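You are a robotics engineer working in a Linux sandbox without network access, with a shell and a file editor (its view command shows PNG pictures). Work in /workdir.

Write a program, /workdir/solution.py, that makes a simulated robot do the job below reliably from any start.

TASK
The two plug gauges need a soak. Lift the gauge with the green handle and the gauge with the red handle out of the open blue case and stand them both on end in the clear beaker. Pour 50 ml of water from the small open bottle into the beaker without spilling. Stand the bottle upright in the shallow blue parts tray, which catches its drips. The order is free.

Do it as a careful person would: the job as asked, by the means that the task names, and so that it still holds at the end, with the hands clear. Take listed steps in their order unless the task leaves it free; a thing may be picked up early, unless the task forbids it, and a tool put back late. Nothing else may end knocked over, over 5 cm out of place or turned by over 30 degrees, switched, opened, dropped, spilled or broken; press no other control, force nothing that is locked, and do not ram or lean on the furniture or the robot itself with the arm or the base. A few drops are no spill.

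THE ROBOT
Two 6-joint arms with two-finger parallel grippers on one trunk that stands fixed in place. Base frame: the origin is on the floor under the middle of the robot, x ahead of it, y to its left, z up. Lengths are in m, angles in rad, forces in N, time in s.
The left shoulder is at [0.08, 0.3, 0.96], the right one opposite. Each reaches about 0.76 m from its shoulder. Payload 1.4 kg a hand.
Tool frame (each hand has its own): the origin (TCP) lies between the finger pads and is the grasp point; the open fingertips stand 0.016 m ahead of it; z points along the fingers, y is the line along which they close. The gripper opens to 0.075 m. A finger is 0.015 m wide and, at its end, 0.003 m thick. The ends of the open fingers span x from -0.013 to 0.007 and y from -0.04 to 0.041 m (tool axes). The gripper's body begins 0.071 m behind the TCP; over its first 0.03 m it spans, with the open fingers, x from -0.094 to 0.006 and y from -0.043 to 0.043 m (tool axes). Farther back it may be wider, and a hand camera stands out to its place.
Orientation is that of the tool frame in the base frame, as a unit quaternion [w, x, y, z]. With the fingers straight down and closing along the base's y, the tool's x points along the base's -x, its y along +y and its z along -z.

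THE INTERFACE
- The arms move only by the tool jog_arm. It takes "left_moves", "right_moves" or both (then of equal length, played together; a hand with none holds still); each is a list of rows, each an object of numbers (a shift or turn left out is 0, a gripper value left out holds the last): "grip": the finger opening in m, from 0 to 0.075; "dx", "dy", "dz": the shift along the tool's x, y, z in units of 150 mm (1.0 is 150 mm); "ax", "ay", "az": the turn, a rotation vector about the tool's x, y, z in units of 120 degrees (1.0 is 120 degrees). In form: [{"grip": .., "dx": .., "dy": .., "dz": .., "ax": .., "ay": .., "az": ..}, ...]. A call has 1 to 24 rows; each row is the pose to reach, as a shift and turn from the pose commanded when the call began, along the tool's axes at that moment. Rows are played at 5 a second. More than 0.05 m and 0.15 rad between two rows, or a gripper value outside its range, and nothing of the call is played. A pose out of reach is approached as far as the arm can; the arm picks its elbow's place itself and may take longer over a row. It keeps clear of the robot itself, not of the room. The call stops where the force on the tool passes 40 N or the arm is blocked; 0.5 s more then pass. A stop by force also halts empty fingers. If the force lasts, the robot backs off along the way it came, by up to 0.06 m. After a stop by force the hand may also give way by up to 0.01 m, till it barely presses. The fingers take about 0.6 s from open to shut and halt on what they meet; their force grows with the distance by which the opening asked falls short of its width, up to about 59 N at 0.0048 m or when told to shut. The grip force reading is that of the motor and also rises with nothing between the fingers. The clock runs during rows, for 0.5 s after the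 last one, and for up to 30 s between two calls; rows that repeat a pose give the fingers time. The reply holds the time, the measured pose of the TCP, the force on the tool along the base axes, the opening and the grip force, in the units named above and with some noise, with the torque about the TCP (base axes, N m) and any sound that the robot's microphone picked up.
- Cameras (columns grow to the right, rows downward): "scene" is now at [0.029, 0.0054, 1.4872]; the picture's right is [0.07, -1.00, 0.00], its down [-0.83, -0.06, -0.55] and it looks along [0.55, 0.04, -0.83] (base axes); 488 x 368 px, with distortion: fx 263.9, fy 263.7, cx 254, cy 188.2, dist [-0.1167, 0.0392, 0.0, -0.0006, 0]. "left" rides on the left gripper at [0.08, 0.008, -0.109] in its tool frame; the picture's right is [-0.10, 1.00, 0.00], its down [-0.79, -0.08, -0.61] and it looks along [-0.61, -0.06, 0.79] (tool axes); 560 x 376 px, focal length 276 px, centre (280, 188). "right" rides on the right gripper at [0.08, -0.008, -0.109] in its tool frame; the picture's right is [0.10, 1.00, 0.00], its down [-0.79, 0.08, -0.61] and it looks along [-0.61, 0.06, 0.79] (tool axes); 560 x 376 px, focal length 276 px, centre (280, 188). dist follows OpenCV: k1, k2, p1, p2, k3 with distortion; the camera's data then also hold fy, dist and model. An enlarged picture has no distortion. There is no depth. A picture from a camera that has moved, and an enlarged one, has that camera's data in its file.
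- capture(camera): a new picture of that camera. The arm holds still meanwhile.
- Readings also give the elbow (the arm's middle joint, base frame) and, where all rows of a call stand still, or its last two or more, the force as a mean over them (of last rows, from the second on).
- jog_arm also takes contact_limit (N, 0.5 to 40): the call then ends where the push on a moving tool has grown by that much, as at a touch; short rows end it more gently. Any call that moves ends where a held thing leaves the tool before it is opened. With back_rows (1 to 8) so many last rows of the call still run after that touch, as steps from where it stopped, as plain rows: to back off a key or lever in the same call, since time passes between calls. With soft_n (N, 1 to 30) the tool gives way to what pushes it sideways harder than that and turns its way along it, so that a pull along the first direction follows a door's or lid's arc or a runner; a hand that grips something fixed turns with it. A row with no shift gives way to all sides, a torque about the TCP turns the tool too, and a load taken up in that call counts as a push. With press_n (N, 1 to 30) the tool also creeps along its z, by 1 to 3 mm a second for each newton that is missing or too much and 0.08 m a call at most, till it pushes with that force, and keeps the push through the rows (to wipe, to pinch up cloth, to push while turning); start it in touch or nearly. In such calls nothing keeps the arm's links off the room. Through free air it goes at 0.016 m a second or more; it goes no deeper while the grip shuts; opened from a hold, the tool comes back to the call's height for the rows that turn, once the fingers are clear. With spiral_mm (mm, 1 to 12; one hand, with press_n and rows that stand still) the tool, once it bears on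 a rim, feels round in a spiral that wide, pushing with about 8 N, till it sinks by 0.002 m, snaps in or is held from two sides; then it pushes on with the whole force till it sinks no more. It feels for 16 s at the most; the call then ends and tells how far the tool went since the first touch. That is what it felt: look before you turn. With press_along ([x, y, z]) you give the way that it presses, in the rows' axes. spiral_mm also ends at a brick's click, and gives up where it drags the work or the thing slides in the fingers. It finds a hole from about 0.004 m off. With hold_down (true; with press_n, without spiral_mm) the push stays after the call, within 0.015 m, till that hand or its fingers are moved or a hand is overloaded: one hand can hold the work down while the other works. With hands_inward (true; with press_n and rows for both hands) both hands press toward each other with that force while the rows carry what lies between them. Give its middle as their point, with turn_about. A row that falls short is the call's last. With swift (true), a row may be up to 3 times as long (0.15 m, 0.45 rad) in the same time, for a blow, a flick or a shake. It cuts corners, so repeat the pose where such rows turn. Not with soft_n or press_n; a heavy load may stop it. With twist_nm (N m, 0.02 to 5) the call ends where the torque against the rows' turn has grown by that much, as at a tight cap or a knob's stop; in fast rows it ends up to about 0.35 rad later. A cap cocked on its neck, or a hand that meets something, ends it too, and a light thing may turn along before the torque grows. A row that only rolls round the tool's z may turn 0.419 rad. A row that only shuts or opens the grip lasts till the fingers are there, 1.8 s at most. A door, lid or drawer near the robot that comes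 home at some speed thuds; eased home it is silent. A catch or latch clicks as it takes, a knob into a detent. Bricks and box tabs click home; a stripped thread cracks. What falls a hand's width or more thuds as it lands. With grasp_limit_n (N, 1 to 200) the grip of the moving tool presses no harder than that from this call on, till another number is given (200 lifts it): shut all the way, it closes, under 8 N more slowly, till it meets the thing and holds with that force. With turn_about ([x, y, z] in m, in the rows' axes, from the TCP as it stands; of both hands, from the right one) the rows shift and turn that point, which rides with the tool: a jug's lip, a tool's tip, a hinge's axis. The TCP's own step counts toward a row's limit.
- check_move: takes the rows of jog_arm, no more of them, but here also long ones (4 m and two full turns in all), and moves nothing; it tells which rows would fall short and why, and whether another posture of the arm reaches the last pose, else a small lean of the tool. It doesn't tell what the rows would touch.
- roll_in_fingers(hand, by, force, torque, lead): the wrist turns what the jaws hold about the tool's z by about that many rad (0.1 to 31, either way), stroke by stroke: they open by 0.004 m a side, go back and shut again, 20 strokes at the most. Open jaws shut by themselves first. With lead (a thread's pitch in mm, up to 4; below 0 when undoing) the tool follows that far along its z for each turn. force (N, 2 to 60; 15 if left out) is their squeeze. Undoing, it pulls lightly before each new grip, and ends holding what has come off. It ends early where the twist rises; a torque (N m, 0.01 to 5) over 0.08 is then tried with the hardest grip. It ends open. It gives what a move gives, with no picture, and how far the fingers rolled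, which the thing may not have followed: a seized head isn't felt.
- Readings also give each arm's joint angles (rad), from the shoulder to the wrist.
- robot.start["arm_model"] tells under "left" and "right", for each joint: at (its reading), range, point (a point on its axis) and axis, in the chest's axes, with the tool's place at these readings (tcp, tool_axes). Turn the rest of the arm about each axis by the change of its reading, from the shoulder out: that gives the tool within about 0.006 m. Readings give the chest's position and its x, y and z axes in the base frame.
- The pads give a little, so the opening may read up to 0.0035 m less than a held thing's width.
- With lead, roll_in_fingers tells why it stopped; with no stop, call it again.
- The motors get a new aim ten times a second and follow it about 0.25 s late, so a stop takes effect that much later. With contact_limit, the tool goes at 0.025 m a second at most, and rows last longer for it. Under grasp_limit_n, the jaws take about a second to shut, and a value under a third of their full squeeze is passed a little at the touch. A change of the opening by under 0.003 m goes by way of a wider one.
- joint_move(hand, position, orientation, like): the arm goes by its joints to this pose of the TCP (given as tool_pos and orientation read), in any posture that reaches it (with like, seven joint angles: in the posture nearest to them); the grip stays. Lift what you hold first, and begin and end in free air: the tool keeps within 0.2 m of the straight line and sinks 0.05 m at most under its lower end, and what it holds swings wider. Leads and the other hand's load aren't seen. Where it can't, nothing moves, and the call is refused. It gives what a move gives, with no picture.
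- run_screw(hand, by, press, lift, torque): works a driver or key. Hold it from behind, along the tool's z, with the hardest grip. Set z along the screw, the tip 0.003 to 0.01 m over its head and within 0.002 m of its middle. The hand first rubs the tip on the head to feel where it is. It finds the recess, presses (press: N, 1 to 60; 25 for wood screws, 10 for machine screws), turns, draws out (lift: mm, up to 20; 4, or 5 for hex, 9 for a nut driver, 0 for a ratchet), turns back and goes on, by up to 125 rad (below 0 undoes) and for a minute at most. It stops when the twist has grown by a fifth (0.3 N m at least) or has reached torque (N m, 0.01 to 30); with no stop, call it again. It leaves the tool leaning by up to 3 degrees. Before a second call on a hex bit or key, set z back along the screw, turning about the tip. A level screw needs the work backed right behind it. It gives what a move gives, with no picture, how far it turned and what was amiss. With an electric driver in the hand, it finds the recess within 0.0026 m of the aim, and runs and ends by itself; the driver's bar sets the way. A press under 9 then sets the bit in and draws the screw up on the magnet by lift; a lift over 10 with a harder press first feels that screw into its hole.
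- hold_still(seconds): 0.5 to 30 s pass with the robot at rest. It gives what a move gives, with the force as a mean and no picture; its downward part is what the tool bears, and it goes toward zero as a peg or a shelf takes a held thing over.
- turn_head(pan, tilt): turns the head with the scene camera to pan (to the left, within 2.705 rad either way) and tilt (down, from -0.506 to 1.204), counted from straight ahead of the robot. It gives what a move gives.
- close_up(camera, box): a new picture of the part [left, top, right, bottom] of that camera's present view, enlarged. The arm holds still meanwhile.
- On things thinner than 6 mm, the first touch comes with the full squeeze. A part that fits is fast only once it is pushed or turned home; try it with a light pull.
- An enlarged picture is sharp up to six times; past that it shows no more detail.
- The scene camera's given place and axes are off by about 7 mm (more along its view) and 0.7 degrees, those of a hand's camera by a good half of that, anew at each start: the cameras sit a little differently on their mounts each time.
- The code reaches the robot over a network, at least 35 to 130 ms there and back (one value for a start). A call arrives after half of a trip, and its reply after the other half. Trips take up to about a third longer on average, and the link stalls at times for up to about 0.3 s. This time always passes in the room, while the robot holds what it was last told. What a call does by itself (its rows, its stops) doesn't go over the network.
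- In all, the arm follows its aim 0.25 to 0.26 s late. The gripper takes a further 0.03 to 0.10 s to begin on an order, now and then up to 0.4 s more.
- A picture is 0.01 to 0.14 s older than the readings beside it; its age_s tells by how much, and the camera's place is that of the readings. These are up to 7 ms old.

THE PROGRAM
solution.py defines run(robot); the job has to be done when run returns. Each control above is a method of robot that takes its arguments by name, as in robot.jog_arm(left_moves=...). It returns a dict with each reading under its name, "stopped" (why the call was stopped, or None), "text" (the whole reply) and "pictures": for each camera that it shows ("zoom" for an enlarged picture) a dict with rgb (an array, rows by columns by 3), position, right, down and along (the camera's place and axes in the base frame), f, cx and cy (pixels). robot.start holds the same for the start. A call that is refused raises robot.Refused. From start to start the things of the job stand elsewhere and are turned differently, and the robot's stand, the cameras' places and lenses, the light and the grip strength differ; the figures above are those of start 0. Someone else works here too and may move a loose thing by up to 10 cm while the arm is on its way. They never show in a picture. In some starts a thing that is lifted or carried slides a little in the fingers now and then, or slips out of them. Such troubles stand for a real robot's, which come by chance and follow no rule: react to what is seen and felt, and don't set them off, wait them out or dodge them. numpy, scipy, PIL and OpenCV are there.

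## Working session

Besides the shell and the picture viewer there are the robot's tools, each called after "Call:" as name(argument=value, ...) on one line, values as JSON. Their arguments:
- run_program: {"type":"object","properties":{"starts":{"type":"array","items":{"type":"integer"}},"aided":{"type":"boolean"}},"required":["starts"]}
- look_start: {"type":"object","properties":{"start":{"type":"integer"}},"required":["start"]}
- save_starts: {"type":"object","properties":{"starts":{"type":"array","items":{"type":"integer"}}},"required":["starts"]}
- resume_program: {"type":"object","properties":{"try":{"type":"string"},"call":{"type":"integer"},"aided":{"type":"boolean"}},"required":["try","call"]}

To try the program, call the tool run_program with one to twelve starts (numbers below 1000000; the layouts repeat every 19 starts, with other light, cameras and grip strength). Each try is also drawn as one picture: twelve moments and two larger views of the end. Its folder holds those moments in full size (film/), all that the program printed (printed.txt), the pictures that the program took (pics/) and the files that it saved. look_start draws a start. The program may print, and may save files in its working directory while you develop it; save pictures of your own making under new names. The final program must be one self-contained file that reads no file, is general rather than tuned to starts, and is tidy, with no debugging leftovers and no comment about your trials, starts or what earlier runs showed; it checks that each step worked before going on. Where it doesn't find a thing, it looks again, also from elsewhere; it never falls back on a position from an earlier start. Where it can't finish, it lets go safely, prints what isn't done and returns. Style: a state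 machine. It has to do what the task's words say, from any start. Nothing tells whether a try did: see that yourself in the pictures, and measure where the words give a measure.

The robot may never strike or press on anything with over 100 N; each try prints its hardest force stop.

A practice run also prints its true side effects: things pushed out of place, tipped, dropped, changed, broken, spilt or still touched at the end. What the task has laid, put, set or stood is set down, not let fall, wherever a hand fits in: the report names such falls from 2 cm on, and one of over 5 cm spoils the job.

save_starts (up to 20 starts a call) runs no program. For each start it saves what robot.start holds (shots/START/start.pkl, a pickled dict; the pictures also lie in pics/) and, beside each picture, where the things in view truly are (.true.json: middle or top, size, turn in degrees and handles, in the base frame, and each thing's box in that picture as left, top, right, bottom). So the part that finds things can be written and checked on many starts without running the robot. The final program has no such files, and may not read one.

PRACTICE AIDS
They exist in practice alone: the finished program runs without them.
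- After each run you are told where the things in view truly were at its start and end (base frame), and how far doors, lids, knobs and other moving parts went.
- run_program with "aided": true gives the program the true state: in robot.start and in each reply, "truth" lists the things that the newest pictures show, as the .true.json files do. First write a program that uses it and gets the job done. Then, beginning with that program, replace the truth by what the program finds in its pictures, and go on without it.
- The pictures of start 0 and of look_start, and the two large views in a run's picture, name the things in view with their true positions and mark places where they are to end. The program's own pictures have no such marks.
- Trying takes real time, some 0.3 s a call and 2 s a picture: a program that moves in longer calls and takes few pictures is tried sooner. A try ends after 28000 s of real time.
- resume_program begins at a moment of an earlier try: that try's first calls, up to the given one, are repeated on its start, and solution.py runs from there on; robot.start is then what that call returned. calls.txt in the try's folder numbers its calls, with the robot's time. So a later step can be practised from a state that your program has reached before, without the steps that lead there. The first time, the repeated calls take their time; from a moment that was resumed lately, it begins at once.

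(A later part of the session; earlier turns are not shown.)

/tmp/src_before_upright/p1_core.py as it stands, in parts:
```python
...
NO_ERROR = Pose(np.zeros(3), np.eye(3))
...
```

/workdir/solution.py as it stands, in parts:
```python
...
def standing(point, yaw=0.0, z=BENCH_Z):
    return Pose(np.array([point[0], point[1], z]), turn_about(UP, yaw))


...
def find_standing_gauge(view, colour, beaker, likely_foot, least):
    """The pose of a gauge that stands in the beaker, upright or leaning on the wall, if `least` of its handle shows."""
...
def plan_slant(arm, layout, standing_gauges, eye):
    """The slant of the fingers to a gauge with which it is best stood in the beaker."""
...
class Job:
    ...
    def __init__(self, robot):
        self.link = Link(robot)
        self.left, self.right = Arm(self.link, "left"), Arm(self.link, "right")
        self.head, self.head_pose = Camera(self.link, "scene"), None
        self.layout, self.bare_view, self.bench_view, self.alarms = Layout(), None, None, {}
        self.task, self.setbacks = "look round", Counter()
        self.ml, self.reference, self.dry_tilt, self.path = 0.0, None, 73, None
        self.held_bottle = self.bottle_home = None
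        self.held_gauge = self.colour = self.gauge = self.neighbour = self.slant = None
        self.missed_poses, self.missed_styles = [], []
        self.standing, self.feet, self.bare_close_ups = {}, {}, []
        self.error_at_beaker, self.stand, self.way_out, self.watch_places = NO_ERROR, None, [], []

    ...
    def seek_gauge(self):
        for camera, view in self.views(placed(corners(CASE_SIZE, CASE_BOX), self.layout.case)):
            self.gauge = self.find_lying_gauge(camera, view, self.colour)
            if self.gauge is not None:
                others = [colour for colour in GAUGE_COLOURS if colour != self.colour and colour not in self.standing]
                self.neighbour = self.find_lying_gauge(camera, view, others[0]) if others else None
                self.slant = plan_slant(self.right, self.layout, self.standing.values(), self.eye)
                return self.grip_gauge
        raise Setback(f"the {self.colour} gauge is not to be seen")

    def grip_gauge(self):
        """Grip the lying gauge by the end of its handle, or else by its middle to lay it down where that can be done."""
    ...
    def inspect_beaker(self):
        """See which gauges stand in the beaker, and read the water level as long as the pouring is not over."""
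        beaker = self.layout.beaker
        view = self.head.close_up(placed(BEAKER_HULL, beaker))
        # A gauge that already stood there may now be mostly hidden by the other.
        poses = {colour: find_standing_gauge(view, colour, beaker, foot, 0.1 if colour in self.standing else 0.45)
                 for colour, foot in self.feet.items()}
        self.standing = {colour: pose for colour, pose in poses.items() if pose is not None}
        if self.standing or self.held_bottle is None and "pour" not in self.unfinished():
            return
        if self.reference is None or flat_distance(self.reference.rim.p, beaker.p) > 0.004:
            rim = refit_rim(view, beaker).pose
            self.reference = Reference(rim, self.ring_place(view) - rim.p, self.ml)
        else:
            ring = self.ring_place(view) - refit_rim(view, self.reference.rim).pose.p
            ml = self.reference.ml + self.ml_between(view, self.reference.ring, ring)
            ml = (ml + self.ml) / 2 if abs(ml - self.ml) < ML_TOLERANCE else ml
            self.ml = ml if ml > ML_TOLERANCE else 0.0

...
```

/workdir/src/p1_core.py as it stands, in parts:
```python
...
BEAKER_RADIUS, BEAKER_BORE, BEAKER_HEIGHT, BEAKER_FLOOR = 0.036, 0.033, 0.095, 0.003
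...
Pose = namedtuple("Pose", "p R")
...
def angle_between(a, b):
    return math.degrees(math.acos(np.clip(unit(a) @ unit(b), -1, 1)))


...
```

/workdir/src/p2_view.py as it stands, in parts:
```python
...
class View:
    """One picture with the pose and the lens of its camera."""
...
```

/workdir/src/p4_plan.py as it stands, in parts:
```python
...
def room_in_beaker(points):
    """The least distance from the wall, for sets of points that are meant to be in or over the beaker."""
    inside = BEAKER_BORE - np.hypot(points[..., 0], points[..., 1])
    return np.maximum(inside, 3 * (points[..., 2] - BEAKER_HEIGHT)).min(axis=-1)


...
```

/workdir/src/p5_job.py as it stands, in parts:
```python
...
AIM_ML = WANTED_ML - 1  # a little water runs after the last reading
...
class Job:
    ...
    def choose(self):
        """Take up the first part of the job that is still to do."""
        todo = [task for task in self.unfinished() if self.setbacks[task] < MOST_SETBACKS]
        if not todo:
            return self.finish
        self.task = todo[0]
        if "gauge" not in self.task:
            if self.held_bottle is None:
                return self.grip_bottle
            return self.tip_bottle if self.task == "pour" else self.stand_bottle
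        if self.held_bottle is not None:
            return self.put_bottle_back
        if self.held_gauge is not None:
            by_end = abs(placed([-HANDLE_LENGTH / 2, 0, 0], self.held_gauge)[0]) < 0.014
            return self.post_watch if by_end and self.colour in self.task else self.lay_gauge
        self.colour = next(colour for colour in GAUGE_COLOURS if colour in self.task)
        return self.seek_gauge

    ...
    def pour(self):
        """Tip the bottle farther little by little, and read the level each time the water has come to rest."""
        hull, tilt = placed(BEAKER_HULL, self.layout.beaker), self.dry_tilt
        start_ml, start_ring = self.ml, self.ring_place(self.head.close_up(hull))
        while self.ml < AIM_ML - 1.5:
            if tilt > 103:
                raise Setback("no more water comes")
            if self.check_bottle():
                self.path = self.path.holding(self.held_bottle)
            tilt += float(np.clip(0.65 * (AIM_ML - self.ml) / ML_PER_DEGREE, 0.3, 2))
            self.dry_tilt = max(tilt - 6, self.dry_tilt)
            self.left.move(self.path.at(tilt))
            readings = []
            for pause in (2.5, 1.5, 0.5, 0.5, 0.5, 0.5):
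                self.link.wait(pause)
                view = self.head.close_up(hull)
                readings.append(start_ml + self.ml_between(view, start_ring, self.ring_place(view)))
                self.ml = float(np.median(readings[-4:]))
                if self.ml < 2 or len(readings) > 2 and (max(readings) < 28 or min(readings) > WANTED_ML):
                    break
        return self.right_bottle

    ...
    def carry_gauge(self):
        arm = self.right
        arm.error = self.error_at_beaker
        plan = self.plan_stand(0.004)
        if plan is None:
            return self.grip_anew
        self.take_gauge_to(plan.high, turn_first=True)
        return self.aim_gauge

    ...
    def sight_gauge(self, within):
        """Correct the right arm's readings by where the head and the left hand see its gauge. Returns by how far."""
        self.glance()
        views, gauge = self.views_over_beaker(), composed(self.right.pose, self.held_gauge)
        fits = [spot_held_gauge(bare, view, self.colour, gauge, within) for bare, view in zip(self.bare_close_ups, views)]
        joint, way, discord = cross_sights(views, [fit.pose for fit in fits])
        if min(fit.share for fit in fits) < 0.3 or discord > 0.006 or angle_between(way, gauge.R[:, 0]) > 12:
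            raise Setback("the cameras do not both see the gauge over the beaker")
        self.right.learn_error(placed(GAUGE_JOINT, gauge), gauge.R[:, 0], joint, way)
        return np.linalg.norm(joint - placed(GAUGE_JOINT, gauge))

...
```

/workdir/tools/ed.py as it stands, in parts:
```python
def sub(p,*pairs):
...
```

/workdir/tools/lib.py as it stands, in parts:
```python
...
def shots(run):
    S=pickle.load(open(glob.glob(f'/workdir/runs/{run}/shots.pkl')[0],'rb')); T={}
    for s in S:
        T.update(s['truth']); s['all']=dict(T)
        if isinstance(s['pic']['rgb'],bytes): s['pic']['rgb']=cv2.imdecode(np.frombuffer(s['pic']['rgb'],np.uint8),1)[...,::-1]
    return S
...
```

```bash
cd /workdir && sed -n '262,268p;274,296p;318,350p' runs/043_start47/log.txt | cut -c1-200; sed -n '/^def find_standing_gauge/,$p' src/p3_find.py
```

```text
[162 460s] == aim_gauge stand the red gauge
[163 460s] fit_held_gauge [ 0.9  0.  -1.3] 4.4deg 0.75 end [-1.3  0.4  9.3] slant 34 est-true [5.4 2.3 0.2] lean 12 true tilt 104 z [0.996, 1.078] at [ 3.  -0.1]
[164 460s] likeness 0.35
[164 460s] SETBACK the beaker has been moved
[164 460s] == recover stand the red gauge
[164 462s] == survey look round
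[167 473s] fit_standing_bottle [0.3973 0.1935] 0.39
[175 479s] == carry_gauge stand the red gauge
[175 479s] plan_gauge_stand 54/34 /29 /22 score 16.4 room 7.2 [] foot [16.  -0.9  8. ] lean 0
[175 487s] == aim_gauge stand the red gauge
[176 487s] fit_held_gauge [ 0.3  0.  -0.6] 2.0deg 0.75 end [-1.   0.7  9.5] slant 34 est-true [0.2 3.  1.4] lean 11 true tilt 102 z [0.993, 1.075] at [2.  1.9]
[179 487s] cross_sights shares [np.float64(0.91), np.float64(0.98)] discord 0.4 lean [ 6.7 10.3]
[179 487s] sight_gauge 55/21 by 3.0 error [ -2.7 -14.3 -18.3] [ 12.3 -12.8  -1. ] est-true [ 1.3  1.1 -1.3]
[179 487s] plan_gauge_stand 55/34 /29 /22 score 17.2 room 6.6 [] foot [15.9 -1.3  8. ] lean 0
[179 487s] == stand red 7
[179 491s] creep off [ 0.7 -0.8 -6.1] lag [  0.   -2.4 -10.2] elbow 0.90
[182 491s] cross_sights shares [np.float64(0.94), np.float64(0.98)] discord 0.2 lean [2.7 2.5]
[182 491s] sight_gauge 55/30 by 3.5 error [ -3.9 -16.8 -15.8] [ 12.5 -13.4  -1. ] est-true [ 1.1  0.5 -1.1]
[182 496s] creep off [-0.4 -0.3 -0.4] lag [ -1.1  -2.1 -10.6] elbow 0.89
[183 499s] PRE tilt 90 yaw 124.0 z [0.898, 0.979] at [7.  8.9] beaker [423.   74.1] est lean [-0.3 -0.8] foot [ 9.5 10.4 16.1]
[183 500s] set_gap right 0.0193 short [ 0.7 -0.6 -4.6] beaker [0.428  0.0729]
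[183 501s] POST tilt 90 yaw 122.0 z [0.884, 0.964] at [5.  9.1] beaker [428.   72.9]
[183 503s] OUT tilt 90 yaw 122.0 z [0.884, 0.964] at [5.  9.1] beaker [428.   72.9]
[183 505s] set_gap right 0.0225 short [-0.1 -0.5 -0.4] beaker [0.428  0.0729]
[183 509s] creep off [ 2.8  5.1 12.5] lag [ 2.8  5.7 13. ] elbow 1.02
[183 511s] squeeze right 0.0002 short [0.3 2.  6.2]
[183 512s] set_gap right 0.0189 short [-0.5  0.9  5.2] beaker [0.434  0.0807]
[183 516s] == survey stand the red gauge
[186 526s] fit_standing_bottle [0.3974 0.1934] 0.38
[187 526s] find_standing_gauge red foot [ 7.8 -1.8  4. ] top [-22.3 -12.9  77.3] lean 24 est-true [-6.3 -8.7  3.6] true tilt 130 z [0.882, 0.953] at [-1.   1.3]
[197 596s] lower_till_touch True at [ 0.428  -0.3559  0.8985] lag -0.9 pressing [-0.4 -0.7  6.5] steps [ 3.5  3.2  0.8 -0.  -0. ]
[197 598s] squeeze right 0.0137 short [ 1.5 -0.4  6. ]
[198 599s] fit_held_gauge [ 2.   0.  -0.8] 2.2deg 0.97 end [ 0.3  0.3 10.4] slant 34 est-true [-2.8 -2.9  4.5] lean 90 true tilt 31 z [0.906, 0.926] at [  10.  -388.7]
[198 599s] == post_watch stand the green gauge
[198 599s] plan_watch -55/56
[202 604s] fit_near_rim 0.59 el 23 rim off [ 0.7 -2.6 -1.6]
[202 604s] learn_error [ 1.6  6.  -3.2] [0.3 3.6 0. ] scene off [ 0.8 -1.6  0. ]
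[205 604s] == carry_gauge stand the green gauge
[205 604s] plan_gauge_stand 66/34 /29 /22 score 17.8 room 6.8 [6.7] foot [12.1  5.7  6. ] lean 0
[205 616s] == aim_gauge stand the green gauge
[206 616s] fit_held_gauge [-0.5  0.  -0.2] 1.2deg 0.65 end [-0.1 -0.6 10.1] slant 34 est-true [ 2.9  1.1 -2.1] lean 12 true tilt 82 z [1.007, 1.089] at [-1.   5.3]
[209 616s] cross_sights shares [np.float64(0.94), np.float64(0.5)] discord 0.3 lean [-3.4 -3. ]
[209 616s] SETBACK the cameras do not both see the gauge over the beaker
[209 616s] == recover stand the green gauge
[209 618s] == survey look round
[212 629s] fit_standing_bottle [0.3973 0.1935] 0.39
[213 629s] find_standing_gauge red foot [ 7.8 -1.8  4. ] top [-22.3 -12.9  77.3] lean 24 est-true [-6.3 -8.7  3.6] true tilt 130 z [0.882, 0.953] at [-1.   1.3]
[213 629s] inspect_beaker ml 55.3 case [ 0.47  -0.101] tray [0.399 0.201] bottle [0.397 0.194] beaker [0.435 0.079]
[213 629s] == post_watch stand the green gauge
[213 629s] plan_watch -55/47
[217 635s] fit_near_rim 0.51 el 29 rim off [-3.6  3.9  2.9]
[217 635s] learn_error [  7.3   1.9 -10.3] [-1.4  5.   0. ] scene off [ 0.8 -1.6  0. ]
[220 635s] == carry_gauge stand the green gauge
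[220 635s] plan_gauge_stand 65/34 /29 /22 score 16.1 room 7.0 [6.9] foot [14.   2.9  6. ] lean 0
[220 644s] == aim_gauge stand the green gauge
[221 644s] fit_held_gauge [ 0.1 -0.   0.3] 0.4deg 0.69 end [-0.  -0.4 10.1] slant 34 est-true [ 2.5  0.6 -3.5] lean 12 true tilt 81 z [1.006, 1.087] at [-2.   3.3]
[224 644s] cross_sights shares [np.float64(0.91), np.float64(0.92)] discord 1.2 lean [-7.3 -4.2]
[224 644s] SETBACK the cameras do not both see the gauge over the beaker
[224 644s] == recover stand the green gauge
[224 646s] == survey look round
[227 657s] fit_standing_bottle [0.3974 0.1935] 0.39
[228 657s] find_standing_gauge red foot [ 7.8 -1.8  4. ] top [-22.3 -12.9  77.3] lean 24 est-true [-6.3 -8.7  3.6] true tilt 130 z [0.882, 0.953] at [-1.   1.3]
[228 657s] inspect_beaker ml 55.3 case [ 0.47  -0.101] tray [0.399 0.201] bottle [0.397 0.194] beaker [0.435 0.079]
def find_standing_gauge(view, colour, beaker, likely_foot, least):
    """The pose of a gauge that stands in the beaker, upright or leaning on the wall, if `least` of its handle shows."""
    paint = cv2.GaussianBlur(view.paint(colour), (0, 0), 0.003 / view.pixel_size(beaker.p))
    feet = np.concatenate([circle(r, BEAKER_FLOOR + 0.001, 1 + int(r / 0.0003)) for r in np.arange(0, 0.029, 0.002)])
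    wall = circle(BEAKER_BORE - HANDLE_RADIUS, 0, 48)
    leaning = np.repeat(feet[::3], len(wall), axis=0)
    feet, tops = np.r_[feet, leaning], np.r_[feet, np.tile(wall, (len(feet[::3]), 1))]
    tops[:, 2] = feet[:, 2] + np.sqrt(GAUGE_LENGTH ** 2 - ((tops - feet)[:, :2] ** 2).sum(axis=1))
    down = (feet - tops) / GAUGE_LENGTH
    on, off = (view.sample(paint, beaker.p + tops[:, None] + down[:, None] * np.array(marks)[:, None]).mean(axis=1)
               for marks in (np.linspace(0.002, HANDLE_LENGTH - 0.002, 8), [-0.011, HANDLE_LENGTH + 0.011]))
    shown = on - 0.4 * off
    slid = np.hypot(*(feet + tops)[:, :2].T) + 0.005  # a leaning gauge's foot tends to slide to the opposite wall
    odds = np.where(down[:, 2] < -0.9999, 0.015 - np.hypot(*(feet - likely_foot)[:, :2].T), -slid / 2)
    best = np.argmax(shown + 4 * odds)
    if shown[best] < least:
        return None
    return Pose(beaker.p + tops[best] + down[best] * HANDLE_LENGTH / 2, turn_between([1, 0, 0], down[best]))
```

```bash
cd /workdir && cat tools/ed.py; cat /tmp/r4.py; cat tools/lib.py | head -60; grep -n -E "find_standing_gauge|SETBACK" runs/043_start33/log.txt | sed -n 1,12p | cut -c1-200; sed -n 1,100p src/dev.py | cut -c1-220
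```

```text
def sub(p,*pairs):
    p='/workdir/src/'+p+'.py'; s=open(p).read()
    for a,b in pairs:
        if isinstance(a,tuple):
            i=s.index(a[0]); j=s.index(a[1],i) if a[1] else len(s); s=s[:i]+b+s[j:]
        else:
            assert a in s,a; s=s.replace(a,b)
    open(p,'w').write(s)
import sys; sys.path.insert(0,'/workdir/tools')
from lib import *
for k in range(19):
    s,T,L,Rr,lay=fake(k); eye=np.array(s['pictures']['scene']['position']); st=[]; out=f'{k} {lay.beaker.p[:2]}'
    for n in range(2):
        t=time.time(); sl=plan_slant(Rr,lay,st,eye); g=standing((0,0),z=LYING_Z); held=seen_from(gauge_grip(g,end_styles(sl)[0]),g)
        r=plan_gauge_stand(Rr,lay,held,st,eye,0.002); d=r.way_down[-1]; G=composed(d,held)
        b=gripper_points(.019); b=np.concatenate([b-[0,0,z] for z in np.arange(0,.0048,.0004)]); P=placed(b[b[:,2]>-.07],d)-lay.beaker.p
        c=(P[np.hypot(P[:,0],P[:,1])>BEAKER_BORE,2].min()-BEAKER_HEIGHT)*1000
        out+=f" | sl {sl} {hp(d.R)} foot {np.rint(1000*(placed(GAUGE_FOOT,G)-lay.beaker.p)@turn_about(UP,heading_of(d.R[:,2]))).astype(int)} lean {angle_between(G.R[:,0],-UP):.0f} c {c:.1f} gap {[round(1000*float(room_from_gauge(o,placed(GAUGE,G))),1) for o in st]} {time.time()-t:.1f}s"
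        f=placed(GAUGE_FOOT,G); st.append(Pose(np.array([f[0],f[1],.884+.053]),turn_between([1,0,0],-UP)))
    print(out)
import sys,glob,pickle,json,os,time
def _load(*parts):
    src=''.join(open(f'/workdir/src/{p}.py').read() for p in parts)
    exec(compile(src,'parts','exec'),globals())
_load(*[os.path.basename(f)[:-3] for f in sorted(glob.glob('/workdir/src/p[0-9]_*.py'))])
np.set_printoptions(precision=4,suppress=True,linewidth=200)
def start_shot(k):
    s=pickle.load(open(f'/workdir/shots/{k}/start.pkl','rb'))
    t=json.load(open(glob.glob(f'/workdir/shots/{k}/pics/*scene*.true.json')[0]))
    return s,{x['name']:x for x in t['things']}
def shots(run):
    S=pickle.load(open(glob.glob(f'/workdir/runs/{run}/shots.pkl')[0],'rb')); T={}
    for s in S:
        T.update(s['truth']); s['all']=dict(T)
        if isinstance(s['pic']['rgb'],bytes): s['pic']['rgb']=cv2.imdecode(np.frombuffer(s['pic']['rgb'],np.uint8),1)[...,::-1]
    return S
def foot(T,n): return np.array([*T[n]['centre'][:2],0.88])
def tool_of(s):
    r=s['read']; c=s['cam']; w,x,y,z=r[c+'_orientation']
    return Pose(np.array(r[c+'_tool_pos']),Rotation.from_quat([x,y,z,w]).as_matrix())
def draw(view,pts,col=(0,255,255),img=None,sc=1):
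    if img is None: img=cv2.resize(np.clip(view.rgb[...,::-1],0,255).astype(np.uint8),None,fx=sc,fy=sc,interpolation=cv2.INTER_CUBIC).copy()
    for u,v in view.project(np.reshape(pts,(-1,3))):
        if abs(u)<5000 and abs(v)<5000: cv2.circle(img,(int(((u+.5)*sc-.5)*16),int(((v+.5)*sc-.5)*16)),12,col,-1,cv2.LINE_AA,4)
    return img
def mont(out,ims,cols,sc=1):
    ims=[cv2.resize(a,None,fx=sc,fy=sc,interpolation=cv2.INTER_AREA) for a in ims]
    H=max(a.shape[0] for a in ims);W=max(a.shape[1] for a in ims)
    M=np.zeros((-(-len(ims)//cols)*H,cols*W,3),np.uint8)
    for i,a in enumerate(ims): M[i//cols*H:i//cols*H+a.shape[0],i%cols*W:i%cols*W+a.shape[1]]=a if a.ndim==3 else a[...,None]
    cv2.imwrite(out,M)
def edges_of(view,image,outline,pose,reach,least):
    points,normals=np.hsplit(outline(view,pose),[3]); W=placed(points,pose); px=view.project(W)
    st=np.arange(-reach-3,reach+3.1,.25); s=px[:,None]+normals[:,None]*st[:,None]
    val=ndimage.map_coordinates(image,[s[...,1],s[...,0]],order=1,mode='nearest')
    f=-14*ndimage.gaussian_filter1d(val,4,axis=1,order=1,mode='nearest'); f[:,abs(st)>reach]=0
    b=np.argmax(f*(1-.4*abs(st)/reach),1); ok=(f.max(1)>least)&view.shows(W,2)
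    return W[ok],normals[ok],(px+normals*st[b][:,None])[ok]
def beaker_axis(T):
    b=T['sample beaker']; return foot(T,'sample beaker')-0.002*level(b['yaw']+180)
def pnp(view,T,init=None,use='KBTCG'):
    import copy
    r,g,b=cv2.split(np.log(cv2.GaussianBlur(view.rgb,(0,0),.6)+8)); tint=np.clip(np.minimum((g-r)/.12-.35,(b-g)/.05+2.5),0,1)
    C=foot(T,'red plug gauge')+[.028,0,0] if 'blue gauge case' not in T else foot(T,'blue gauge case')
    M=[]
    if 'K' in use: M+=[(-view.shade(),band_outline(FOOT_RING),standing(beaker_axis(T)),.1)]
    if 'B' in use: M+=[(view.paint('label'),label_outline,standing(foot(T,'small water bottle')),.3)]
    if 'T' in use and 'blue parts tray' in T: M+=[(tint,silhouette(TRAY),standing(foot(T,'blue parts tray'),T['blue parts tray']['yaw']),.3)]
    if 'C' in use: M+=[(view.paint('case'),silhouette(corners(CASE_SIZE,CASE_BOX)),standing(C),.3)]
    if 'G' in use: M+=[(view.paint(c),silhouette(HANDLE),Pose(np.array(T[c+' plug gauge']['centre'])+[0,.012,0],turn_about(UP,-90)),.3) for c in('red','green')]
    M=[m for m in M if relative(m[2].p,view.pose)[2]>0.08]
    v=copy.copy(view); p0=view.pose; x=np.zeros(6) if init is None else np.r_[0,0,0,init]
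    def setp(x): v.pose=Pose(p0.p+x[:3],turn(x[3:])@p0.R)
    for reach in (14,8,5,3,2):
        setp(x); E=[edges_of(v,im,o,p,reach,l) for im,o,p,l in M]; W,N,P=(np.concatenate(e) for e in zip(*E))
        def res(x): setp(x); return np.r_[((v.project(W)-P)*N).sum(1)/max(reach/4,.7),x[:3]/.02]
        x=least_squares(res,x,loss='cauchy',x_scale=.01).x
    r=res(x); return v,x,(abs(r)<2).sum(),np.concatenate([placed(o(v,p)[:,:3],p) for im,o,p,l in M])
class FakeRobot:
    Refused=RuntimeError
319:[197 549s] find_standing_gauge red foot [-0.9 10.   4. ] top [-0.9 10.  84. ] lean 0 est-true [-0.4  0.3 -0. ] true tilt 90 z [0.884, 0.964] at [-0.5  9.7]
369:[230 671s] find_standing_gauge red foot [-0.9 10.   4. ] top [-0.9 10.  84. ] lean 0 est-true [-0.4  0.3 -0. ] true tilt 90 z [0.884, 0.964] at [-0.5  9.7]
374:[241 691s] SETBACK the green gauge is not to be seen
378:[246 693s] find_standing_gauge red foot [-0.9 10.   4. ] top [-0.9 10.  84. ] lean 0 est-true [-0.4  0.3 -0. ] true tilt 90 z [0.884, 0.964] at [-0.5  9.7]
383:[257 714s] SETBACK the green gauge is not to be seen
387:[262 716s] find_standing_gauge red foot [-0.9 10.   4. ] top [-0.9 10.  84. ] lean 0 est-true [-0.4  0.3 -0. ] true tilt 90 z [0.884, 0.964] at [-0.5  9.7]
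392:[273 736s] SETBACK the green gauge is not to be seen
396:[278 739s] find_standing_gauge red foot [-0.9 10.   4. ] top [-0.9 10.  84. ] lean 0 est-true [-0.4  0.3 -0. ] true tilt 90 z [0.884, 0.964] at [-0.5  9.7]
401:[289 759s] SETBACK the green gauge is not to be seen
405:[294 762s] find_standing_gauge red foot [-0.9 10.   4. ] top [-0.9 10.  84. ] lean 0 est-true [-0.4  0.3 -0. ] true tilt 90 z [0.884, 0.964] at [-0.5  9.7]
410:[305 782s] SETBACK the green gauge is not to be seen
414:[310 784s] find_standing_gauge red foot [-0.9 10.   4. ] top [-0.9 10.  84. ] lean 0 est-true [-0.4  0.3 -0. ] true tilt 90 z [0.884, 0.964] at [-0.5  9.7]


# ---- development only
import pickle, time, traceback, functools
np.set_printoptions(precision=4,suppress=True,linewidth=200)
SHOTS=[]; TR={}; LOG=open('log.txt','w'); JOB=[None]
mm=lambda v:np.round(np.array(v,float)*1000,1)
def note(*a): print(f'[{len(SHOTS)} {JOB[0].link.readings["t"]:.0f}s]',*a,file=LOG,flush=True)
_call=Link.call
def call(self,name,**k):
    r=_call(self,name,**k)
    for t in r.get('truth',[]): TR[t['name']]=t
    if name in('capture','close_up'):
        pic=dict(list(r['pictures'].values())[0]); pic['rgb']=cv2.imencode('.png',pic['rgb'][...,::-1])[1].tobytes()
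        j=JOB[0]; arm={'left':j.left,'right':j.right}.get(k['camera'])
        SHOTS.append(dict(tag=STATE[0],cam=k['camera'],zoom=name=='close_up',pic=pic,truth={t['name']:t for t in r.get('truth',[])},read={a:b for a,b in self.readings.items() if a not in('pictures','truth','text','arm_mo
            rerr=tuple(j.right.error),misfit=arm and arm.camera.misfit.copy(),error=arm and tuple(arm.error),hb=j.held_bottle and tuple(j.held_bottle),hg=j.held_gauge and tuple(j.held_gauge),ml=j.ml,colour=j.colour,lay={
    elif 'sound' in r['text'].lower() and name!='x':
        note('SOUND',[l for l in r['text'].split('\n') if 'sound' in l.lower()])
    return r
Link.call=call
STATE=['']
def wrap(owner,name,after):
    f=getattr(owner,name) if owner else globals()[name]
    @functools.wraps(f)
    def g(*a,**k):
        r=f(*a,**k)
        try:
            t=after(r,*a,**k)
            if t is not None: note(name,t)
        except Exception as e: note(name,'note failed',repr(e))
        return r
    setattr(owner,name,g) if owner else globals().__setitem__(name,g)
def state(name):
    f=getattr(Job,name)
    def g(self):
        STATE[0]=name; note('==',name,self.task)
        try: return f(self)
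        except Setback as e: note('SETBACK',e); raise
    setattr(Job,name,g)
for n in 'get_ready survey recover finish grip_bottle tip_bottle pour right_bottle stand_bottle put_bottle_back post_watch carry_gauge aim_gauge grip_anew seek_gauge grip_gauge lay_gauge stand_gauge'.split(): state(n)
def hp(R): return f"{heading_of(R[:,2]):.0f}/{-math.degrees(math.asin(R[2,2])):.0f}"
def tc(n): return np.array(TR[n]['centre']) if n in TR else np.full(3,np.nan)
def scene_off(): return np.r_[(JOB[0].layout.beaker.p-axis())[:2],0]
def axis(): return tc('sample beaker')-0.002*level(TR['sample beaker']['yaw']+180) if 'sample beaker' in TR else np.full(3,np.nan)
def tr(n): t=TR.get(n); return t and f"true tilt {t['tilt']} z {t['foot_top_z']} at {mm(tc(n)-axis())[:2]}"
wrap(None,'fit_fingertips',lambda r,v,gap,tool:f'{r and mm(relative(r.p,tool))}')
wrap(None,'fit_rim',lambda r,*a:f'{r.pose.p[:2]} {r.share:.2f}' if r.share<0.6 else None)
wrap(None,'fit_standing_bottle',lambda r,*a:f'{r.pose.p[:2]} {r.share:.2f}' if r.share<0.55 else None)
wrap(None,'fit_near_bottle',lambda r,v,g,w:f'{r and mm(placed(.07*UP,r)-placed(.07*UP,g))} {r and r.R[:,2]}')
wrap(None,'fit_held_bottle',lambda r,v,g,sl:f'{mm((placed(.07*UP,r.pose)-placed(.07*UP,g))@JOB[0].left.pose.R)} {angle_between(r.pose.R[:,2],g.R[:,2]):.1f}deg {r.share:.2f} est-true {mm(placed(.07*UP,r.pose)-tc("small wa
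wrap(None,'fit_near_foot',lambda r,v,g:f'{r.share:.2f} el {90-angle_between(v.pose.p-g.p,g.R[:,2]):.0f}')
wrap(None,'fit_near_rim',lambda r,v,g:f'{r.share:.2f} el {90-angle_between(v.pose.p-placed(RIM[2]*UP,r.pose),r.pose.R[:,2]):.0f} rim off {mm(placed(RIM[2]*UP,r.pose)-placed(RIM[2]*UP,g))}')
wrap(None,'plan_watch',lambda r,*a:r and hp(r.R))
SH=[]
wrap(None,'spot_held_gauge',lambda r,*a:SH.append(round(r.share,2)))
wrap(None,'cross_sights',lambda r,*a:f'shares {SH[-2:]} discord {mm(r[2])} lean {np.degrees(r[1][:2]).round(1)}')
wrap(Job,'sight_gauge',lambda r,j,w:f'{hp(j.right.pose.R)} by {mm(r)} error {mm(j.right.error.p)} {np.degrees(turn_vector(j.right.error.R)).round(1)} est-true {held_err(j.right)}')
wrap(Arm,'creep',lambda r,a,*p:f'off {mm(a.pose.p-p[-1].p)} lag {mm(a.pose.p-a.goal.p)} elbow {a.q[2]:.2f}')
def held_err(a):
    j=JOB[0]
    if a is j.right and j.held_gauge: return mm(placed([.013,0,0],composed(a.pose,j.held_gauge))-tc(j.colour+" plug gauge")-scene_off())
wrap(Arm,'learn_error',lambda r,a,*x:None if a.side=='right' else f'{mm(a.error.p)} {np.degrees(turn_vector(a.error.R)).round(1)} scene off {mm(scene_off())}')
wrap(None,'fit_foot_ring',lambda r,v,g:f'{mm(r.pose.p-JOB[0].layout.beaker.p)[:2]} {r.share:.2f} ml before {JOB[0].ml:.1f}'+(f' tilt {angle_between(composed(JOB[0].left.pose,JOB[0].held_bottle).R[:,2],UP):.1f}' if JOB[0]
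wrap(None,'plan_pour',lambda r,*a:r and f'{r.toward} {r.skew} {mm(r.lifts)} stream {mm(r.stream_room())}')
wrap(None,'plan_bottle_grip',lambda r,*a:r and hp(r[2].R))
def stand_note(r,a,lay,h,st,*x):
    if STATE[0]=='seek_gauge': return
    if r is None: return 'None'
    d=r.way_down[-1]; P=placed(np.r_[gripper_points(.019)[gripper_points(.019)[:,2]>-.06],placed(GAUGE,h)],d)
    return f'{hp(d.R)} {hp(r.middle.R)[-3:]} {hp(r.high.R)[-3:]} score {mm(r.score)} room {mm(room_in_beaker(P-lay.beaker.p))} {[float(mm(room_from_gauge(o,P))) for o in st]} foot {mm((placed(GAUGE_FOOT,composed(d,h))-la
wrap(None,'plan_gauge_stand',stand_note)
wrap(None,'plan_slant',lambda r,*a:r)
wrap(None,'plan_pick',lambda r,*a:r and STATE[0]=='grip_gauge' and f'{tuple(r.style)} {r[1:]}' or None)
wrap(None,'likeness',lambda r,*a:f'{r:.2f}' if r<0.75 else None)
wrap(None,'find_resting_gauge',lambda r,v,c,lay,m:r and f'{c} in case {mm(relative(r.p,lay.case))} {heading_of(r.R[:,0]):.0f} pitch {pitch_of(r):.0f} est-true {mm(placed([.013,0,0],r)-tc(c+" plug gauge")-scene_off())}' o
wrap(None,'fit_near_gauge',lambda r,v,c,g,w:f'{r and mm(r.p-g.p)} {r and round(heading_of(r.R[:,0]),1)}')
wrap(None,'fit_held_gauge',lambda r,v,c,g:f'{mm((r.pose.p-g.p)@g.R)} {angle_between(r.pose.R[:,0],g.R[:,0]):.1f}deg {r.share:.2f} end {mm(relative(placed([-.027,0,0],r.pose),JOB[0].right.pose))} slant {math.degrees(math.
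wrap(None,'find_standing_gauge',lambda r,v,c,b,f,l:r and f'{c} foot {mm(placed(GAUGE_FOOT,r)-b.p)} top {mm(placed([-.027,0,0],r)-b.p)} lean {angle_between(r.R[:,0],-UP):.0f} est-true {mm(placed([.013,0,0],r)-tc(c+" plug 
ZS=[]
_play=Arm.play
def play(self,*a,**k):
    _play(self,*a,**k); ZS.append(self.pose.p[2])
Arm.play=play
_ltt=Arm.lower_till_touch
def ltt(self,*a,**k):
    ZS[:]=[self.pose.p[2]]; lag=self.pose.p[2]-self.goal.p[2]; r=_ltt(self,*a,**k)
    note('lower_till_touch',f'{r} at {self.pose.p} lag {mm(lag)} pressing {mm(self.pose.p-self.goal.p)} steps {mm(-np.diff(ZS))}'); return r
Arm.lower_till_touch=ltt
wrap(Arm,'set_gap',lambda r,a,*x,**k:f'{a.side} {a.gap} short {mm(a.pose.p-a.goal.p)} beaker {axis()[:2]}')
wrap(Arm,'squeeze',lambda r,a,*x,**k:f'{a.side} {a.gap} short {mm(a.pose.p-a.goal.p)}')
wrap(Job,'inspect_beaker',lambda r,j:f'ml {j.ml:.1f} '+' '.join(f'{n} {p and p.p[:2].round(3)}' for n,p in vars(j.layout).items()))
def run(robot):
    j=JOB[0]=Job(robot)
    for t in robot.start.get('truth',[]): TR[t['name']]=t
    try:
        DEV(j); j.run()
    except Exception: traceback.print_exc(file=LOG); print('CRASH'); 
    finally: pickle.dump(SHOTS,open('shots.pkl','wb')); LOG.flush()
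def DEV(j): pass
```

```bash
cd /workdir && cat > /tmp/e1.py <<'E'
exec(open('/workdir/tools/ed.py').read())
sub('p4_plan',
 ('''    """The least distance from the wall, for sets of points that are meant to be in or over the beaker."""
    inside = BEAKER_BORE - np.hypot(points[..., 0], points[..., 1])
    return np.maximum(inside, 3 * (points[..., 2] - BEAKER_HEIGHT)).min(axis=-1)''',
 '''    """The least distance from the wall, for sets of points in or over the beaker; over the rim, little height is enough."""
    inside = BEAKER_BORE - np.hypot(points[..., 0], points[..., 1])
    return np.maximum(inside, 3 * (points[..., 2] - BEAKER_HEIGHT) + 0.006).min(axis=-1)'''))
sub('p5_job',
 ("while self.ml < AIM_ML - 1.5:","while self.ml < AIM_ML - 2:"),
 ("        arm.error = self.error_at_beaker\n","        arm.error, self.error_at_beaker = self.error_at_beaker, NO_ERROR\n"),
 ("angle_between(way, gauge.R[:, 0]) > 12:","angle_between(way, gauge.R[:, 0]) > 15:"),
 ('''            return self.post_watch if by_end and self.colour in self.task else self.lay_gauge''',
  '''            grip_in_doubt = len(self.watch_places) % 4 == 3  # several attempts with this grip have failed
            return self.post_watch if by_end and not grip_in_doubt and self.colour in self.task else self.lay_gauge'''))
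E
python /tmp/e1.py; python /tmp/r4.py
cat > /tmp/h1.py <<'E'
import sys; sys.path.insert(0,'/workdir/tools')
from lib import *
import lib,inspect
src=open('/workdir/src/p3_find.py').read(); src=src[src.index('def find_standing_gauge'):].replace('def find_standing_gauge','def fsg').replace("    if shown[best] < least:\n        return None\n","    return shown[best], shown.max()\n")
exec(src,vars(lib))
for run in ('043_start33','043_start47'):
    S=shots(run); last=None
    for i,s in enumerate(S):
        if s['tag']=='survey' and s['zoom'] and (i+1==len(S) or S[i+1]['tag']!='survey') and i<270:
            v=View(s['pic']); b=Pose(*s['lay']['beaker'])
            print(run,i,[(c,np.round(lib.fsg(v,c,b,np.zeros(3),0),2),np.round((np.array(s['all'][c+' plug gauge']['centre'])-b.p)*1000)) for c in ('red','green')])
E
python /tmp/h1.py
```

```text
0 [ 0.528 -0.005] | sl 34 41/34 foot [16  0  6] lean 0 c 8.5 gap [] 0.8s | sl 34 41/34 foot [-2  0 10] lean 0 c 3.1 gap [5.1] 3.5s
1 [0.46  0.067] | sl 30 49/30 foot [16  0  6] lean 0 c 4.6 gap [] 0.8s | sl 34 49/34 foot [-2  0 10] lean 0 c 3.1 gap [5.1] 3.4s
2 [0.474 0.017] | sl 30 45/30 foot [16  0  6] lean 0 c 4.6 gap [] 0.7s | sl 34 45/34 foot [-2  0 10] lean 0 c 3.1 gap [5.1] 3.5s
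3 [0.418 0.053] | sl 30 49/30 foot [16  0  6] lean 0 c 4.6 gap [] 0.8s | sl 34 49/34 foot [-2  0 10] lean 0 c 3.1 gap [5.1] 3.5s
4 [0.61  0.029] | sl 30 56/30 foot [16  0  6] lean 0 c 4.6 gap [] 0.8s | sl 34 56/34 foot [-2  0 10] lean 0 c 3.1 gap [5.1] 3.5s
5 [0.44  0.096] | sl 30 53/30 foot [16  0  6] lean 0 c 4.6 gap [] 0.8s | sl 34 53/34 foot [-2  0 10] lean 0 c 3.1 gap [5.1] 3.5s
6 [ 0.464 -0.003] | sl 30 53/30 foot [16  0  6] lean 0 c 4.6 gap [] 0.7s | sl 34 53/34 foot [-2  0 10] lean 0 c 3.1 gap [5.1] 3.4s
7 [0.514 0.028] | sl 34 32/34 foot [16  0  6] lean 0 c 8.5 gap [] 0.7s | sl 34 32/34 foot [-2  0 10] lean 0 c 3.1 gap [5.1] 3.5s
8 [0.43  0.063] | sl 30 46/30 foot [16  0  6] lean 0 c 4.6 gap [] 0.8s | sl 34 46/34 foot [-2  0 10] lean 0 c 3.1 gap [5.1] 3.5s
9 [0.414 0.074] | sl 30 49/30 foot [16  0  6] lean 0 c 4.6 gap [] 0.7s | sl 34 49/34 foot [-2  0 10] lean 0 c 3.1 gap [5.1] 3.5s
10 [0.574 0.095] | sl 34 37/34 foot [16  0  6] lean 0 c 8.5 gap [] 0.9s | sl 34 37/34 foot [-2  0 10] lean 0 c 3.1 gap [5.1] 3.8s
11 [ 0.531 -0.01 ] | sl 34 27/34 foot [16  0  6] lean 0 c 8.5 gap [] 0.7s | sl 34 39/34 foot [-4  0 12] lean 0 c 3.7 gap [6.2] 3.6s
12 [0.475 0.012] | sl 30 44/30 foot [16  0  6] lean 0 c 4.6 gap [] 0.8s | sl 34 44/34 foot [-2  0 10] lean 0 c 3.1 gap [5.1] 3.3s
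13 [0.601 0.108] | sl 26 53/26 foot [16  0 10] lean 0 c 5.1 gap [] 0.9s | sl 26 53/26 foot [-4  0 16] lean 0 c 2.8 gap [7.0] 3.4s
14 [0.515 0.001] | sl 30 40/30 foot [16  0  6] lean 0 c 4.6 gap [] 0.7s | sl 34 40/34 foot [-2  0 10] lean 0 c 3.1 gap [5.1] 3.1s
15 [0.531 0.013] | sl 30 57/30 foot [16  0  6] lean 0 c 4.6 gap [] 0.6s | sl 34 57/34 foot [-2  0 10] lean 0 c 3.1 gap [5.1] 3.2s
16 [ 0.554 -0.009] | sl 30 40/30 foot [16  0  6] lean 0 c 4.6 gap [] 0.7s | sl 34 40/34 foot [-2  0 10] lean 0 c 3.1 gap [5.1] 3.3s
17 [0.552 0.027] | sl 30 55/30 foot [16  0  6] lean 0 c 4.6 gap [] 0.7s | sl 34 55/34 foot [-2  0 10] lean 0 c 3.1 gap [5.1] 3.3s
18 [0.552 0.065] | sl 30 49/30 foot [16  0  6] lean 0 c 4.6 gap [] 0.7s | sl 34 49/34 foot [-2  0 10] lean 0 c 3.1 gap [5.1] 3.3sTraceback (most recent call last):
  File "/tmp/h1.py", line 10, in <module>
    v=View(s['pic']); b=Pose(*s['lay']['beaker'])
  File "parts", line 476, in __init__
  File "parts", line 466, in white_balanced
IndexError: too many indices for array: array is 0-dimensional, but 2 were indexed
```

```bash
cd /workdir && sed -i 's/3 \* (points\[..., 2\] - BEAKER_HEIGHT) + 0.006)/3 * (points[..., 2] - BEAKER_HEIGHT) + 0.012)/' src/p4_plan.py && python /tmp/r4.py | cut -c1-150; sed -n '/^class View/,/def project/p' src/p2_view.py; sed -n '/^def white_balanced/,/^class/p' src/p2_view.py; grep -n "View(" /tmp/*.py | head -5
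```

```text
0 [ 0.528 -0.005] | sl 34 41/34 foot [16  0  6] lean 0 c 8.5 gap [] 0.7s | sl 34 41/34 foot [-4  0 10] lean 0 c 1.7 gap [7.0] 3.2s
1 [0.46  0.067] | sl 30 49/30 foot [16  0  6] lean 0 c 4.6 gap [] 0.7s | sl 34 49/34 foot [-4  0 10] lean 0 c 1.7 gap [7.0] 3.3s
2 [0.474 0.017] | sl 30 45/30 foot [16  0  6] lean 0 c 4.6 gap [] 0.7s | sl 34 45/34 foot [-4  0 10] lean 0 c 1.7 gap [7.0] 3.3s
3 [0.418 0.053] | sl 30 49/30 foot [16  0  6] lean 0 c 4.6 gap [] 0.7s | sl 34 49/34 foot [-4  0 10] lean 0 c 1.7 gap [7.0] 3.4s
4 [0.61  0.029] | sl 30 56/30 foot [16  0  6] lean 0 c 4.6 gap [] 0.8s | sl 34 56/34 foot [-4  0 10] lean 0 c 1.7 gap [7.0] 3.4s
5 [0.44  0.096] | sl 30 53/30 foot [16  0  6] lean 0 c 4.6 gap [] 0.7s | sl 34 53/34 foot [-4  0 10] lean 0 c 1.7 gap [7.0] 3.3s
6 [ 0.464 -0.003] | sl 30 53/30 foot [16  0  6] lean 0 c 4.6 gap [] 0.7s | sl 34 53/34 foot [-4  0 10] lean 0 c 1.7 gap [7.0] 3.2s
7 [0.514 0.028] | sl 34 32/34 foot [16  0  6] lean 0 c 8.5 gap [] 0.6s | sl 34 32/34 foot [-4  0 10] lean 0 c 1.7 gap [7.0] 3.3s
8 [0.43  0.063] | sl 30 46/30 foot [16  0  6] lean 0 c 4.6 gap [] 0.7s | sl 34 46/34 foot [-4  0 10] lean 0 c 1.7 gap [7.0] 3.2s
9 [0.414 0.074] | sl 30 49/30 foot [16  0  6] lean 0 c 4.6 gap [] 0.7s | sl 34 49/34 foot [-4  0 10] lean 0 c 1.7 gap [7.0] 3.3s
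10 [0.574 0.095] | sl 34 37/34 foot [16  0  6] lean 0 c 8.5 gap [] 0.8s | sl 34 37/34 foot [-4  0 10] lean 0 c 1.7 gap [7.0] 3.3s
11 [ 0.531 -0.01 ] | sl 34 27/34 foot [16  0  6] lean 0 c 8.5 gap [] 0.7s | sl 34 39/34 foot [-4  0 10] lean 0 c 1.7 gap [6.2] 3.4s
12 [0.475 0.012] | sl 30 44/30 foot [16  0  6] lean 0 c 4.6 gap [] 0.7s | sl 34 44/34 foot [-4  0 10] lean 0 c 1.7 gap [7.0] 3.4s
13 [0.601 0.108] | sl 26 53/26 foot [16  0  8] lean 0 c 3.1 gap [] 0.9s | sl 26 53/26 foot [-4  0 14] lean 0 c 0.8 gap [7.0] 3.5s
14 [0.515 0.001] | sl 30 40/30 foot [16  0  6] lean 0 c 4.6 gap [] 0.7s | sl 34 40/34 foot [-4  0 10] lean 0 c 1.7 gap [7.0] 3.3s
15 [0.531 0.013] | sl 30 57/30 foot [16  0  6] lean 0 c 4.6 gap [] 0.7s | sl 34 57/34 foot [-4  0 10] lean 0 c 1.7 gap [7.0] 3.3s
16 [ 0.554 -0.009] | sl 30 40/30 foot [16  0  6] lean 0 c 4.6 gap [] 0.7s | sl 34 40/34 foot [-4  0 10] lean 0 c 1.7 gap [7.0] 3.3s
17 [0.552 0.027] | sl 30 55/30 foot [16  0  6] lean 0 c 4.6 gap [] 0.6s | sl 34 55/34 foot [-4  0 10] lean 0 c 1.7 gap [7.0] 3.2s
18 [0.552 0.065] | sl 30 49/30 foot [16  0  6] lean 0 c 4.6 gap [] 0.7s | sl 34 49/34 foot [-4  0 10] lean 0 c 1.7 gap [7.0] 3.3s
class View:
    """One picture with the pose and the lens of its camera."""

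    def __init__(self, picture):
        self.rgb = white_balanced(np.asarray(picture["rgb"], np.float32))
        self.size = np.array(self.rgb.shape[1::-1])
        axes = np.column_stack([picture["right"], picture["down"], picture["along"]])
        self.pose = Pose(np.array(picture["position"]), Rotation.from_matrix(axes).as_matrix())
        self.focal = np.array([picture["f"], picture.get("fy", picture["f"])], float)
        self.centre = np.array([picture["cx"], picture["cy"]]) - 0.5
        self.dist = np.array(picture.get("dist", np.zeros(5)), float)

    def bend(self, flat):
        k1, k2, p1, p2, k3 = self.dist
        x, y = flat[..., 0], flat[..., 1]
        r2 = x * x + y * y
        scale = 1 + r2 * (k1 + r2 * (k2 + r2 * k3))
        return np.stack([x * scale + 2 * p1 * x * y + p2 * (r2 + 2 * x * x),
                         y * scale + 2 * p2 * x * y + p1 * (r2 + 2 * y * y)], axis=-1)

    def project(self, points):
def white_balanced(rgb):
    pixels = rgb[::4, ::4].reshape(-1, 3)
    most = pixels.max(axis=1)
    grey = pixels[(most > 60) & (most < 235) & (pixels.min(axis=1) > 0.7 * most)]
    return rgb if len(grey) < 300 else rgb / np.median(grey / grey.mean(axis=1, keepdims=True), axis=0)


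class View:
/tmp/a1.py:5:view=View(S[90]['pic'])
/tmp/a2.py:6:    lay=lay_of(S[i]); view=View(S[i]['pic'])
/tmp/a3.py:5:    view=View(sh['pic']); q=np.array(sh['read']['left_joint angles'])[JOINTS]
/tmp/a4.py:14:    sh=P[-1]; lay=lay_of(sh); view=View(sh['pic']); q=np.array(sh['read']['left_joint angles'])[JOINTS]
/tmp/a5.py:4:    i=next(i for i,x in enumerate(S) if x['tag']=='tip_bottle'); sh=S[i]; layout=lay_of(sh); held=Pose(*sh['hb']); eye=View(sh['pic']).pose.p
```

```bash
cd /workdir && ls runs/043_start33/pics | sed -n '455,465p'; cat > /tmp/h1.py <<'E'
import sys; sys.path.insert(0,'/workdir/tools')
from lib import *
import lib
src=open('/workdir/src/p3_find.py').read(); src=src[src.index('def find_standing_gauge'):].replace('def find_standing_gauge','def fsg').replace("    if shown[best] < least:\n        return None\n","    return shown[best], shown.max()\n")
exec(src,vars(lib))
for run in ('043_start33','043_start47'):
    S=shots(run); P=sorted(glob.glob(f'/workdir/runs/{run}/pics/*.png')); print(len(S),len(P),P[:5])
    P=P[len(P)-len(S):]
    for i,s in enumerate(S):
        if s['tag']=='survey' and s['zoom'] and (i+1==len(S) or S[i+1]['tag']!='survey') and i<270:
            s['pic']['rgb']=cv2.imread(P[i])[...,::-1]
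            v=View(s['pic']); b=Pose(*s['lay']['beaker'])
            print(run,i,[(c,np.round(lib.fsg(v,c,b,np.zeros(3),0),2),np.round((np.array(s['all'][c+' plug gauge']['centre'])-b.p)*1000)) for c in ('red','green')])
E
python /tmp/h1.py
```

```text
671_zoom.json
671_zoom.png
678_zoom.json
678_zoom.png
687_scene.json
687_scene.png
688_zoom.json
688_zoom.png
689_zoom.json
689_zoom.png
690_zoom.json
421 424 ['/workdir/runs/043_start33/pics/000_left.png', '/workdir/runs/043_start33/pics/000_right.png', '/workdir/runs/043_start33/pics/000_scene.png', '/workdir/runs/043_start33/pics/003_left.png', '/workdir/runs/043_start33/pics/005_left.png']
043_start33 7 [('red', array([0., 0.], dtype=float32), array([ -85., -207.,   10.])), ('green', array([0.  , 0.01], dtype=float32), array([ -35., -207.,   10.]))]
043_start33 61 [('red', array([0., 0.], dtype=float32), array([ -85., -207.,   10.])), ('green', array([0.  , 0.01], dtype=float32), array([ -35., -207.,   10.]))]
043_start33 70 [('red', array([0., 0.], dtype=float32), array([ -85., -207.,   10.])), ('green', array([0.  , 0.01], dtype=float32), array([ -35., -207.,   10.]))]
043_start33 196 [('red', array([0.85, 0.85], dtype=float32), array([-10.,   4.,  44.])), ('green', array([0.  , 0.01], dtype=float32), array([ -35., -213.,   10.]))]
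043_start33 229 [('red', array([0.84, 0.85], dtype=float32), array([-10.,   4.,  44.])), ('green', array([0.23, 0.25], dtype=float32), array([ 4.,  5., 44.]))]
043_start33 245 [('red', array([0.84, 0.84], dtype=float32), array([-10.,   5.,  44.])), ('green', array([0.23, 0.25], dtype=float32), array([ 4.,  6., 44.]))]
043_start33 261 [('red', array([0.84, 0.84], dtype=float32), array([-10.,   5.,  44.])), ('green', array([0.23, 0.25], dtype=float32), array([ 4.,  6., 44.]))]
380 383 ['/workdir/runs/043_start47/pics/000_left.png', '/workdir/runs/043_start47/pics/000_right.png', '/workdir/runs/043_start47/pics/000_scene.png', '/workdir/runs/043_start47/pics/003_left.png', '/workdir/runs/043_start47/pics/005_left.png']
043_start47 7 [('red', array([0., 0.], dtype=float32), array([  23., -173.,   10.])), ('green', array([0.  , 0.01], dtype=float32), array([  73., -173.,   10.]))]
043_start47 70 [('red', array([0., 0.], dtype=float32), array([  23., -173.,   10.])), ('green', array([0.  , 0.01], dtype=float32), array([  73., -173.,   10.]))]
043_start47 79 [('red', array([0., 0.], dtype=float32), array([  23., -173.,   10.])), ('green', array([0.  , 0.01], dtype=float32), array([  73., -173.,   10.]))]
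043_start47 167 [('red', array([0., 0.], dtype=float32), array([  69., -474.,   60.])), ('green', array([0.  , 0.02], dtype=float32), array([  67., -172.,   10.]))]
043_start47 186 [('red', array([0.71, 0.71], dtype=float32), array([-2.,  3., 37.])), ('green', array([0.  , 0.02], dtype=float32), array([  55., -179.,   10.]))]
043_start47 212 [('red', array([0.71, 0.71], dtype=float32), array([-2.,  3., 37.])), ('green', array([0.  , 0.02], dtype=float32), array([  58., -479.,   63.]))]
043_start47 227 [('red', array([0.71, 0.71], dtype=float32), array([-2.,  3., 37.])), ('green', array([0.  , 0.02], dtype=float32), array([  59., -480.,   62.]))]
043_start47 242 [('red', array([0.71, 0.71], dtype=float32), array([-2.,  3., 37.])), ('green', array([0.  , 0.02], dtype=float32), array([  58., -479.,   62.]))]
043_start47 257 [('red', array([0.71, 0.71], dtype=float32), array([-2.,  3., 37.])), ('green', array([0.  , 0.02], dtype=float32), array([  59., -478.,   62.]))]
```

```bash
cd /workdir && cat > /tmp/e2.py <<'E'
exec(open('/workdir/tools/ed.py').read())
sub('p5_job',
 ("        self.standing, self.feet, self.bare_close_ups = {}, {}, []\n","        self.standing, self.feet, self.not_on_bench, self.bare_close_ups = {}, {}, set(), []\n"),
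 ('''                self.slant = plan_slant(self.right, self.layout, self.standing.values(), self.eye)
                return self.grip_gauge
''','''                self.slant = plan_slant(self.right, self.layout, self.standing.values(), self.eye)
                self.not_on_bench.discard(self.colour)
                return self.grip_gauge
        self.not_on_bench.add(self.colour)
'''),
 ('''        # A gauge that already stood there may now be mostly hidden by the other.
        poses = {colour: find_standing_gauge(view, colour, beaker, foot, 0.1 if colour in self.standing else 0.45)
''','''        expected = {*self.standing, *self.not_on_bench}  # these count even if the other gauge hides most of them
        poses = {colour: find_standing_gauge(view, colour, beaker, foot, 0.1 if colour in expected else 0.45)
'''))
E
python /tmp/e2.py; cat tools/build.sh; tools/build.sh; wc -l solution.py; awk 'length>130' solution.py; grep -n -i -E "dev|debug|truth|pickle|open\(" solution.py; python -m pyflakes solution.py 2>&1 | head
```

```text
#!/bin/bash
# build.sh [dev [extra.py]]
cd /workdir
cat src/p[0-9]_*.py > solution.py
[ "$1" = dev ] && cat src/dev.py $2 >> solution.py
python -m py_compile solution.py && wc -l solution.py
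2056 solution.py
2056 solution.py
python3.13: No module named pyflakes
```

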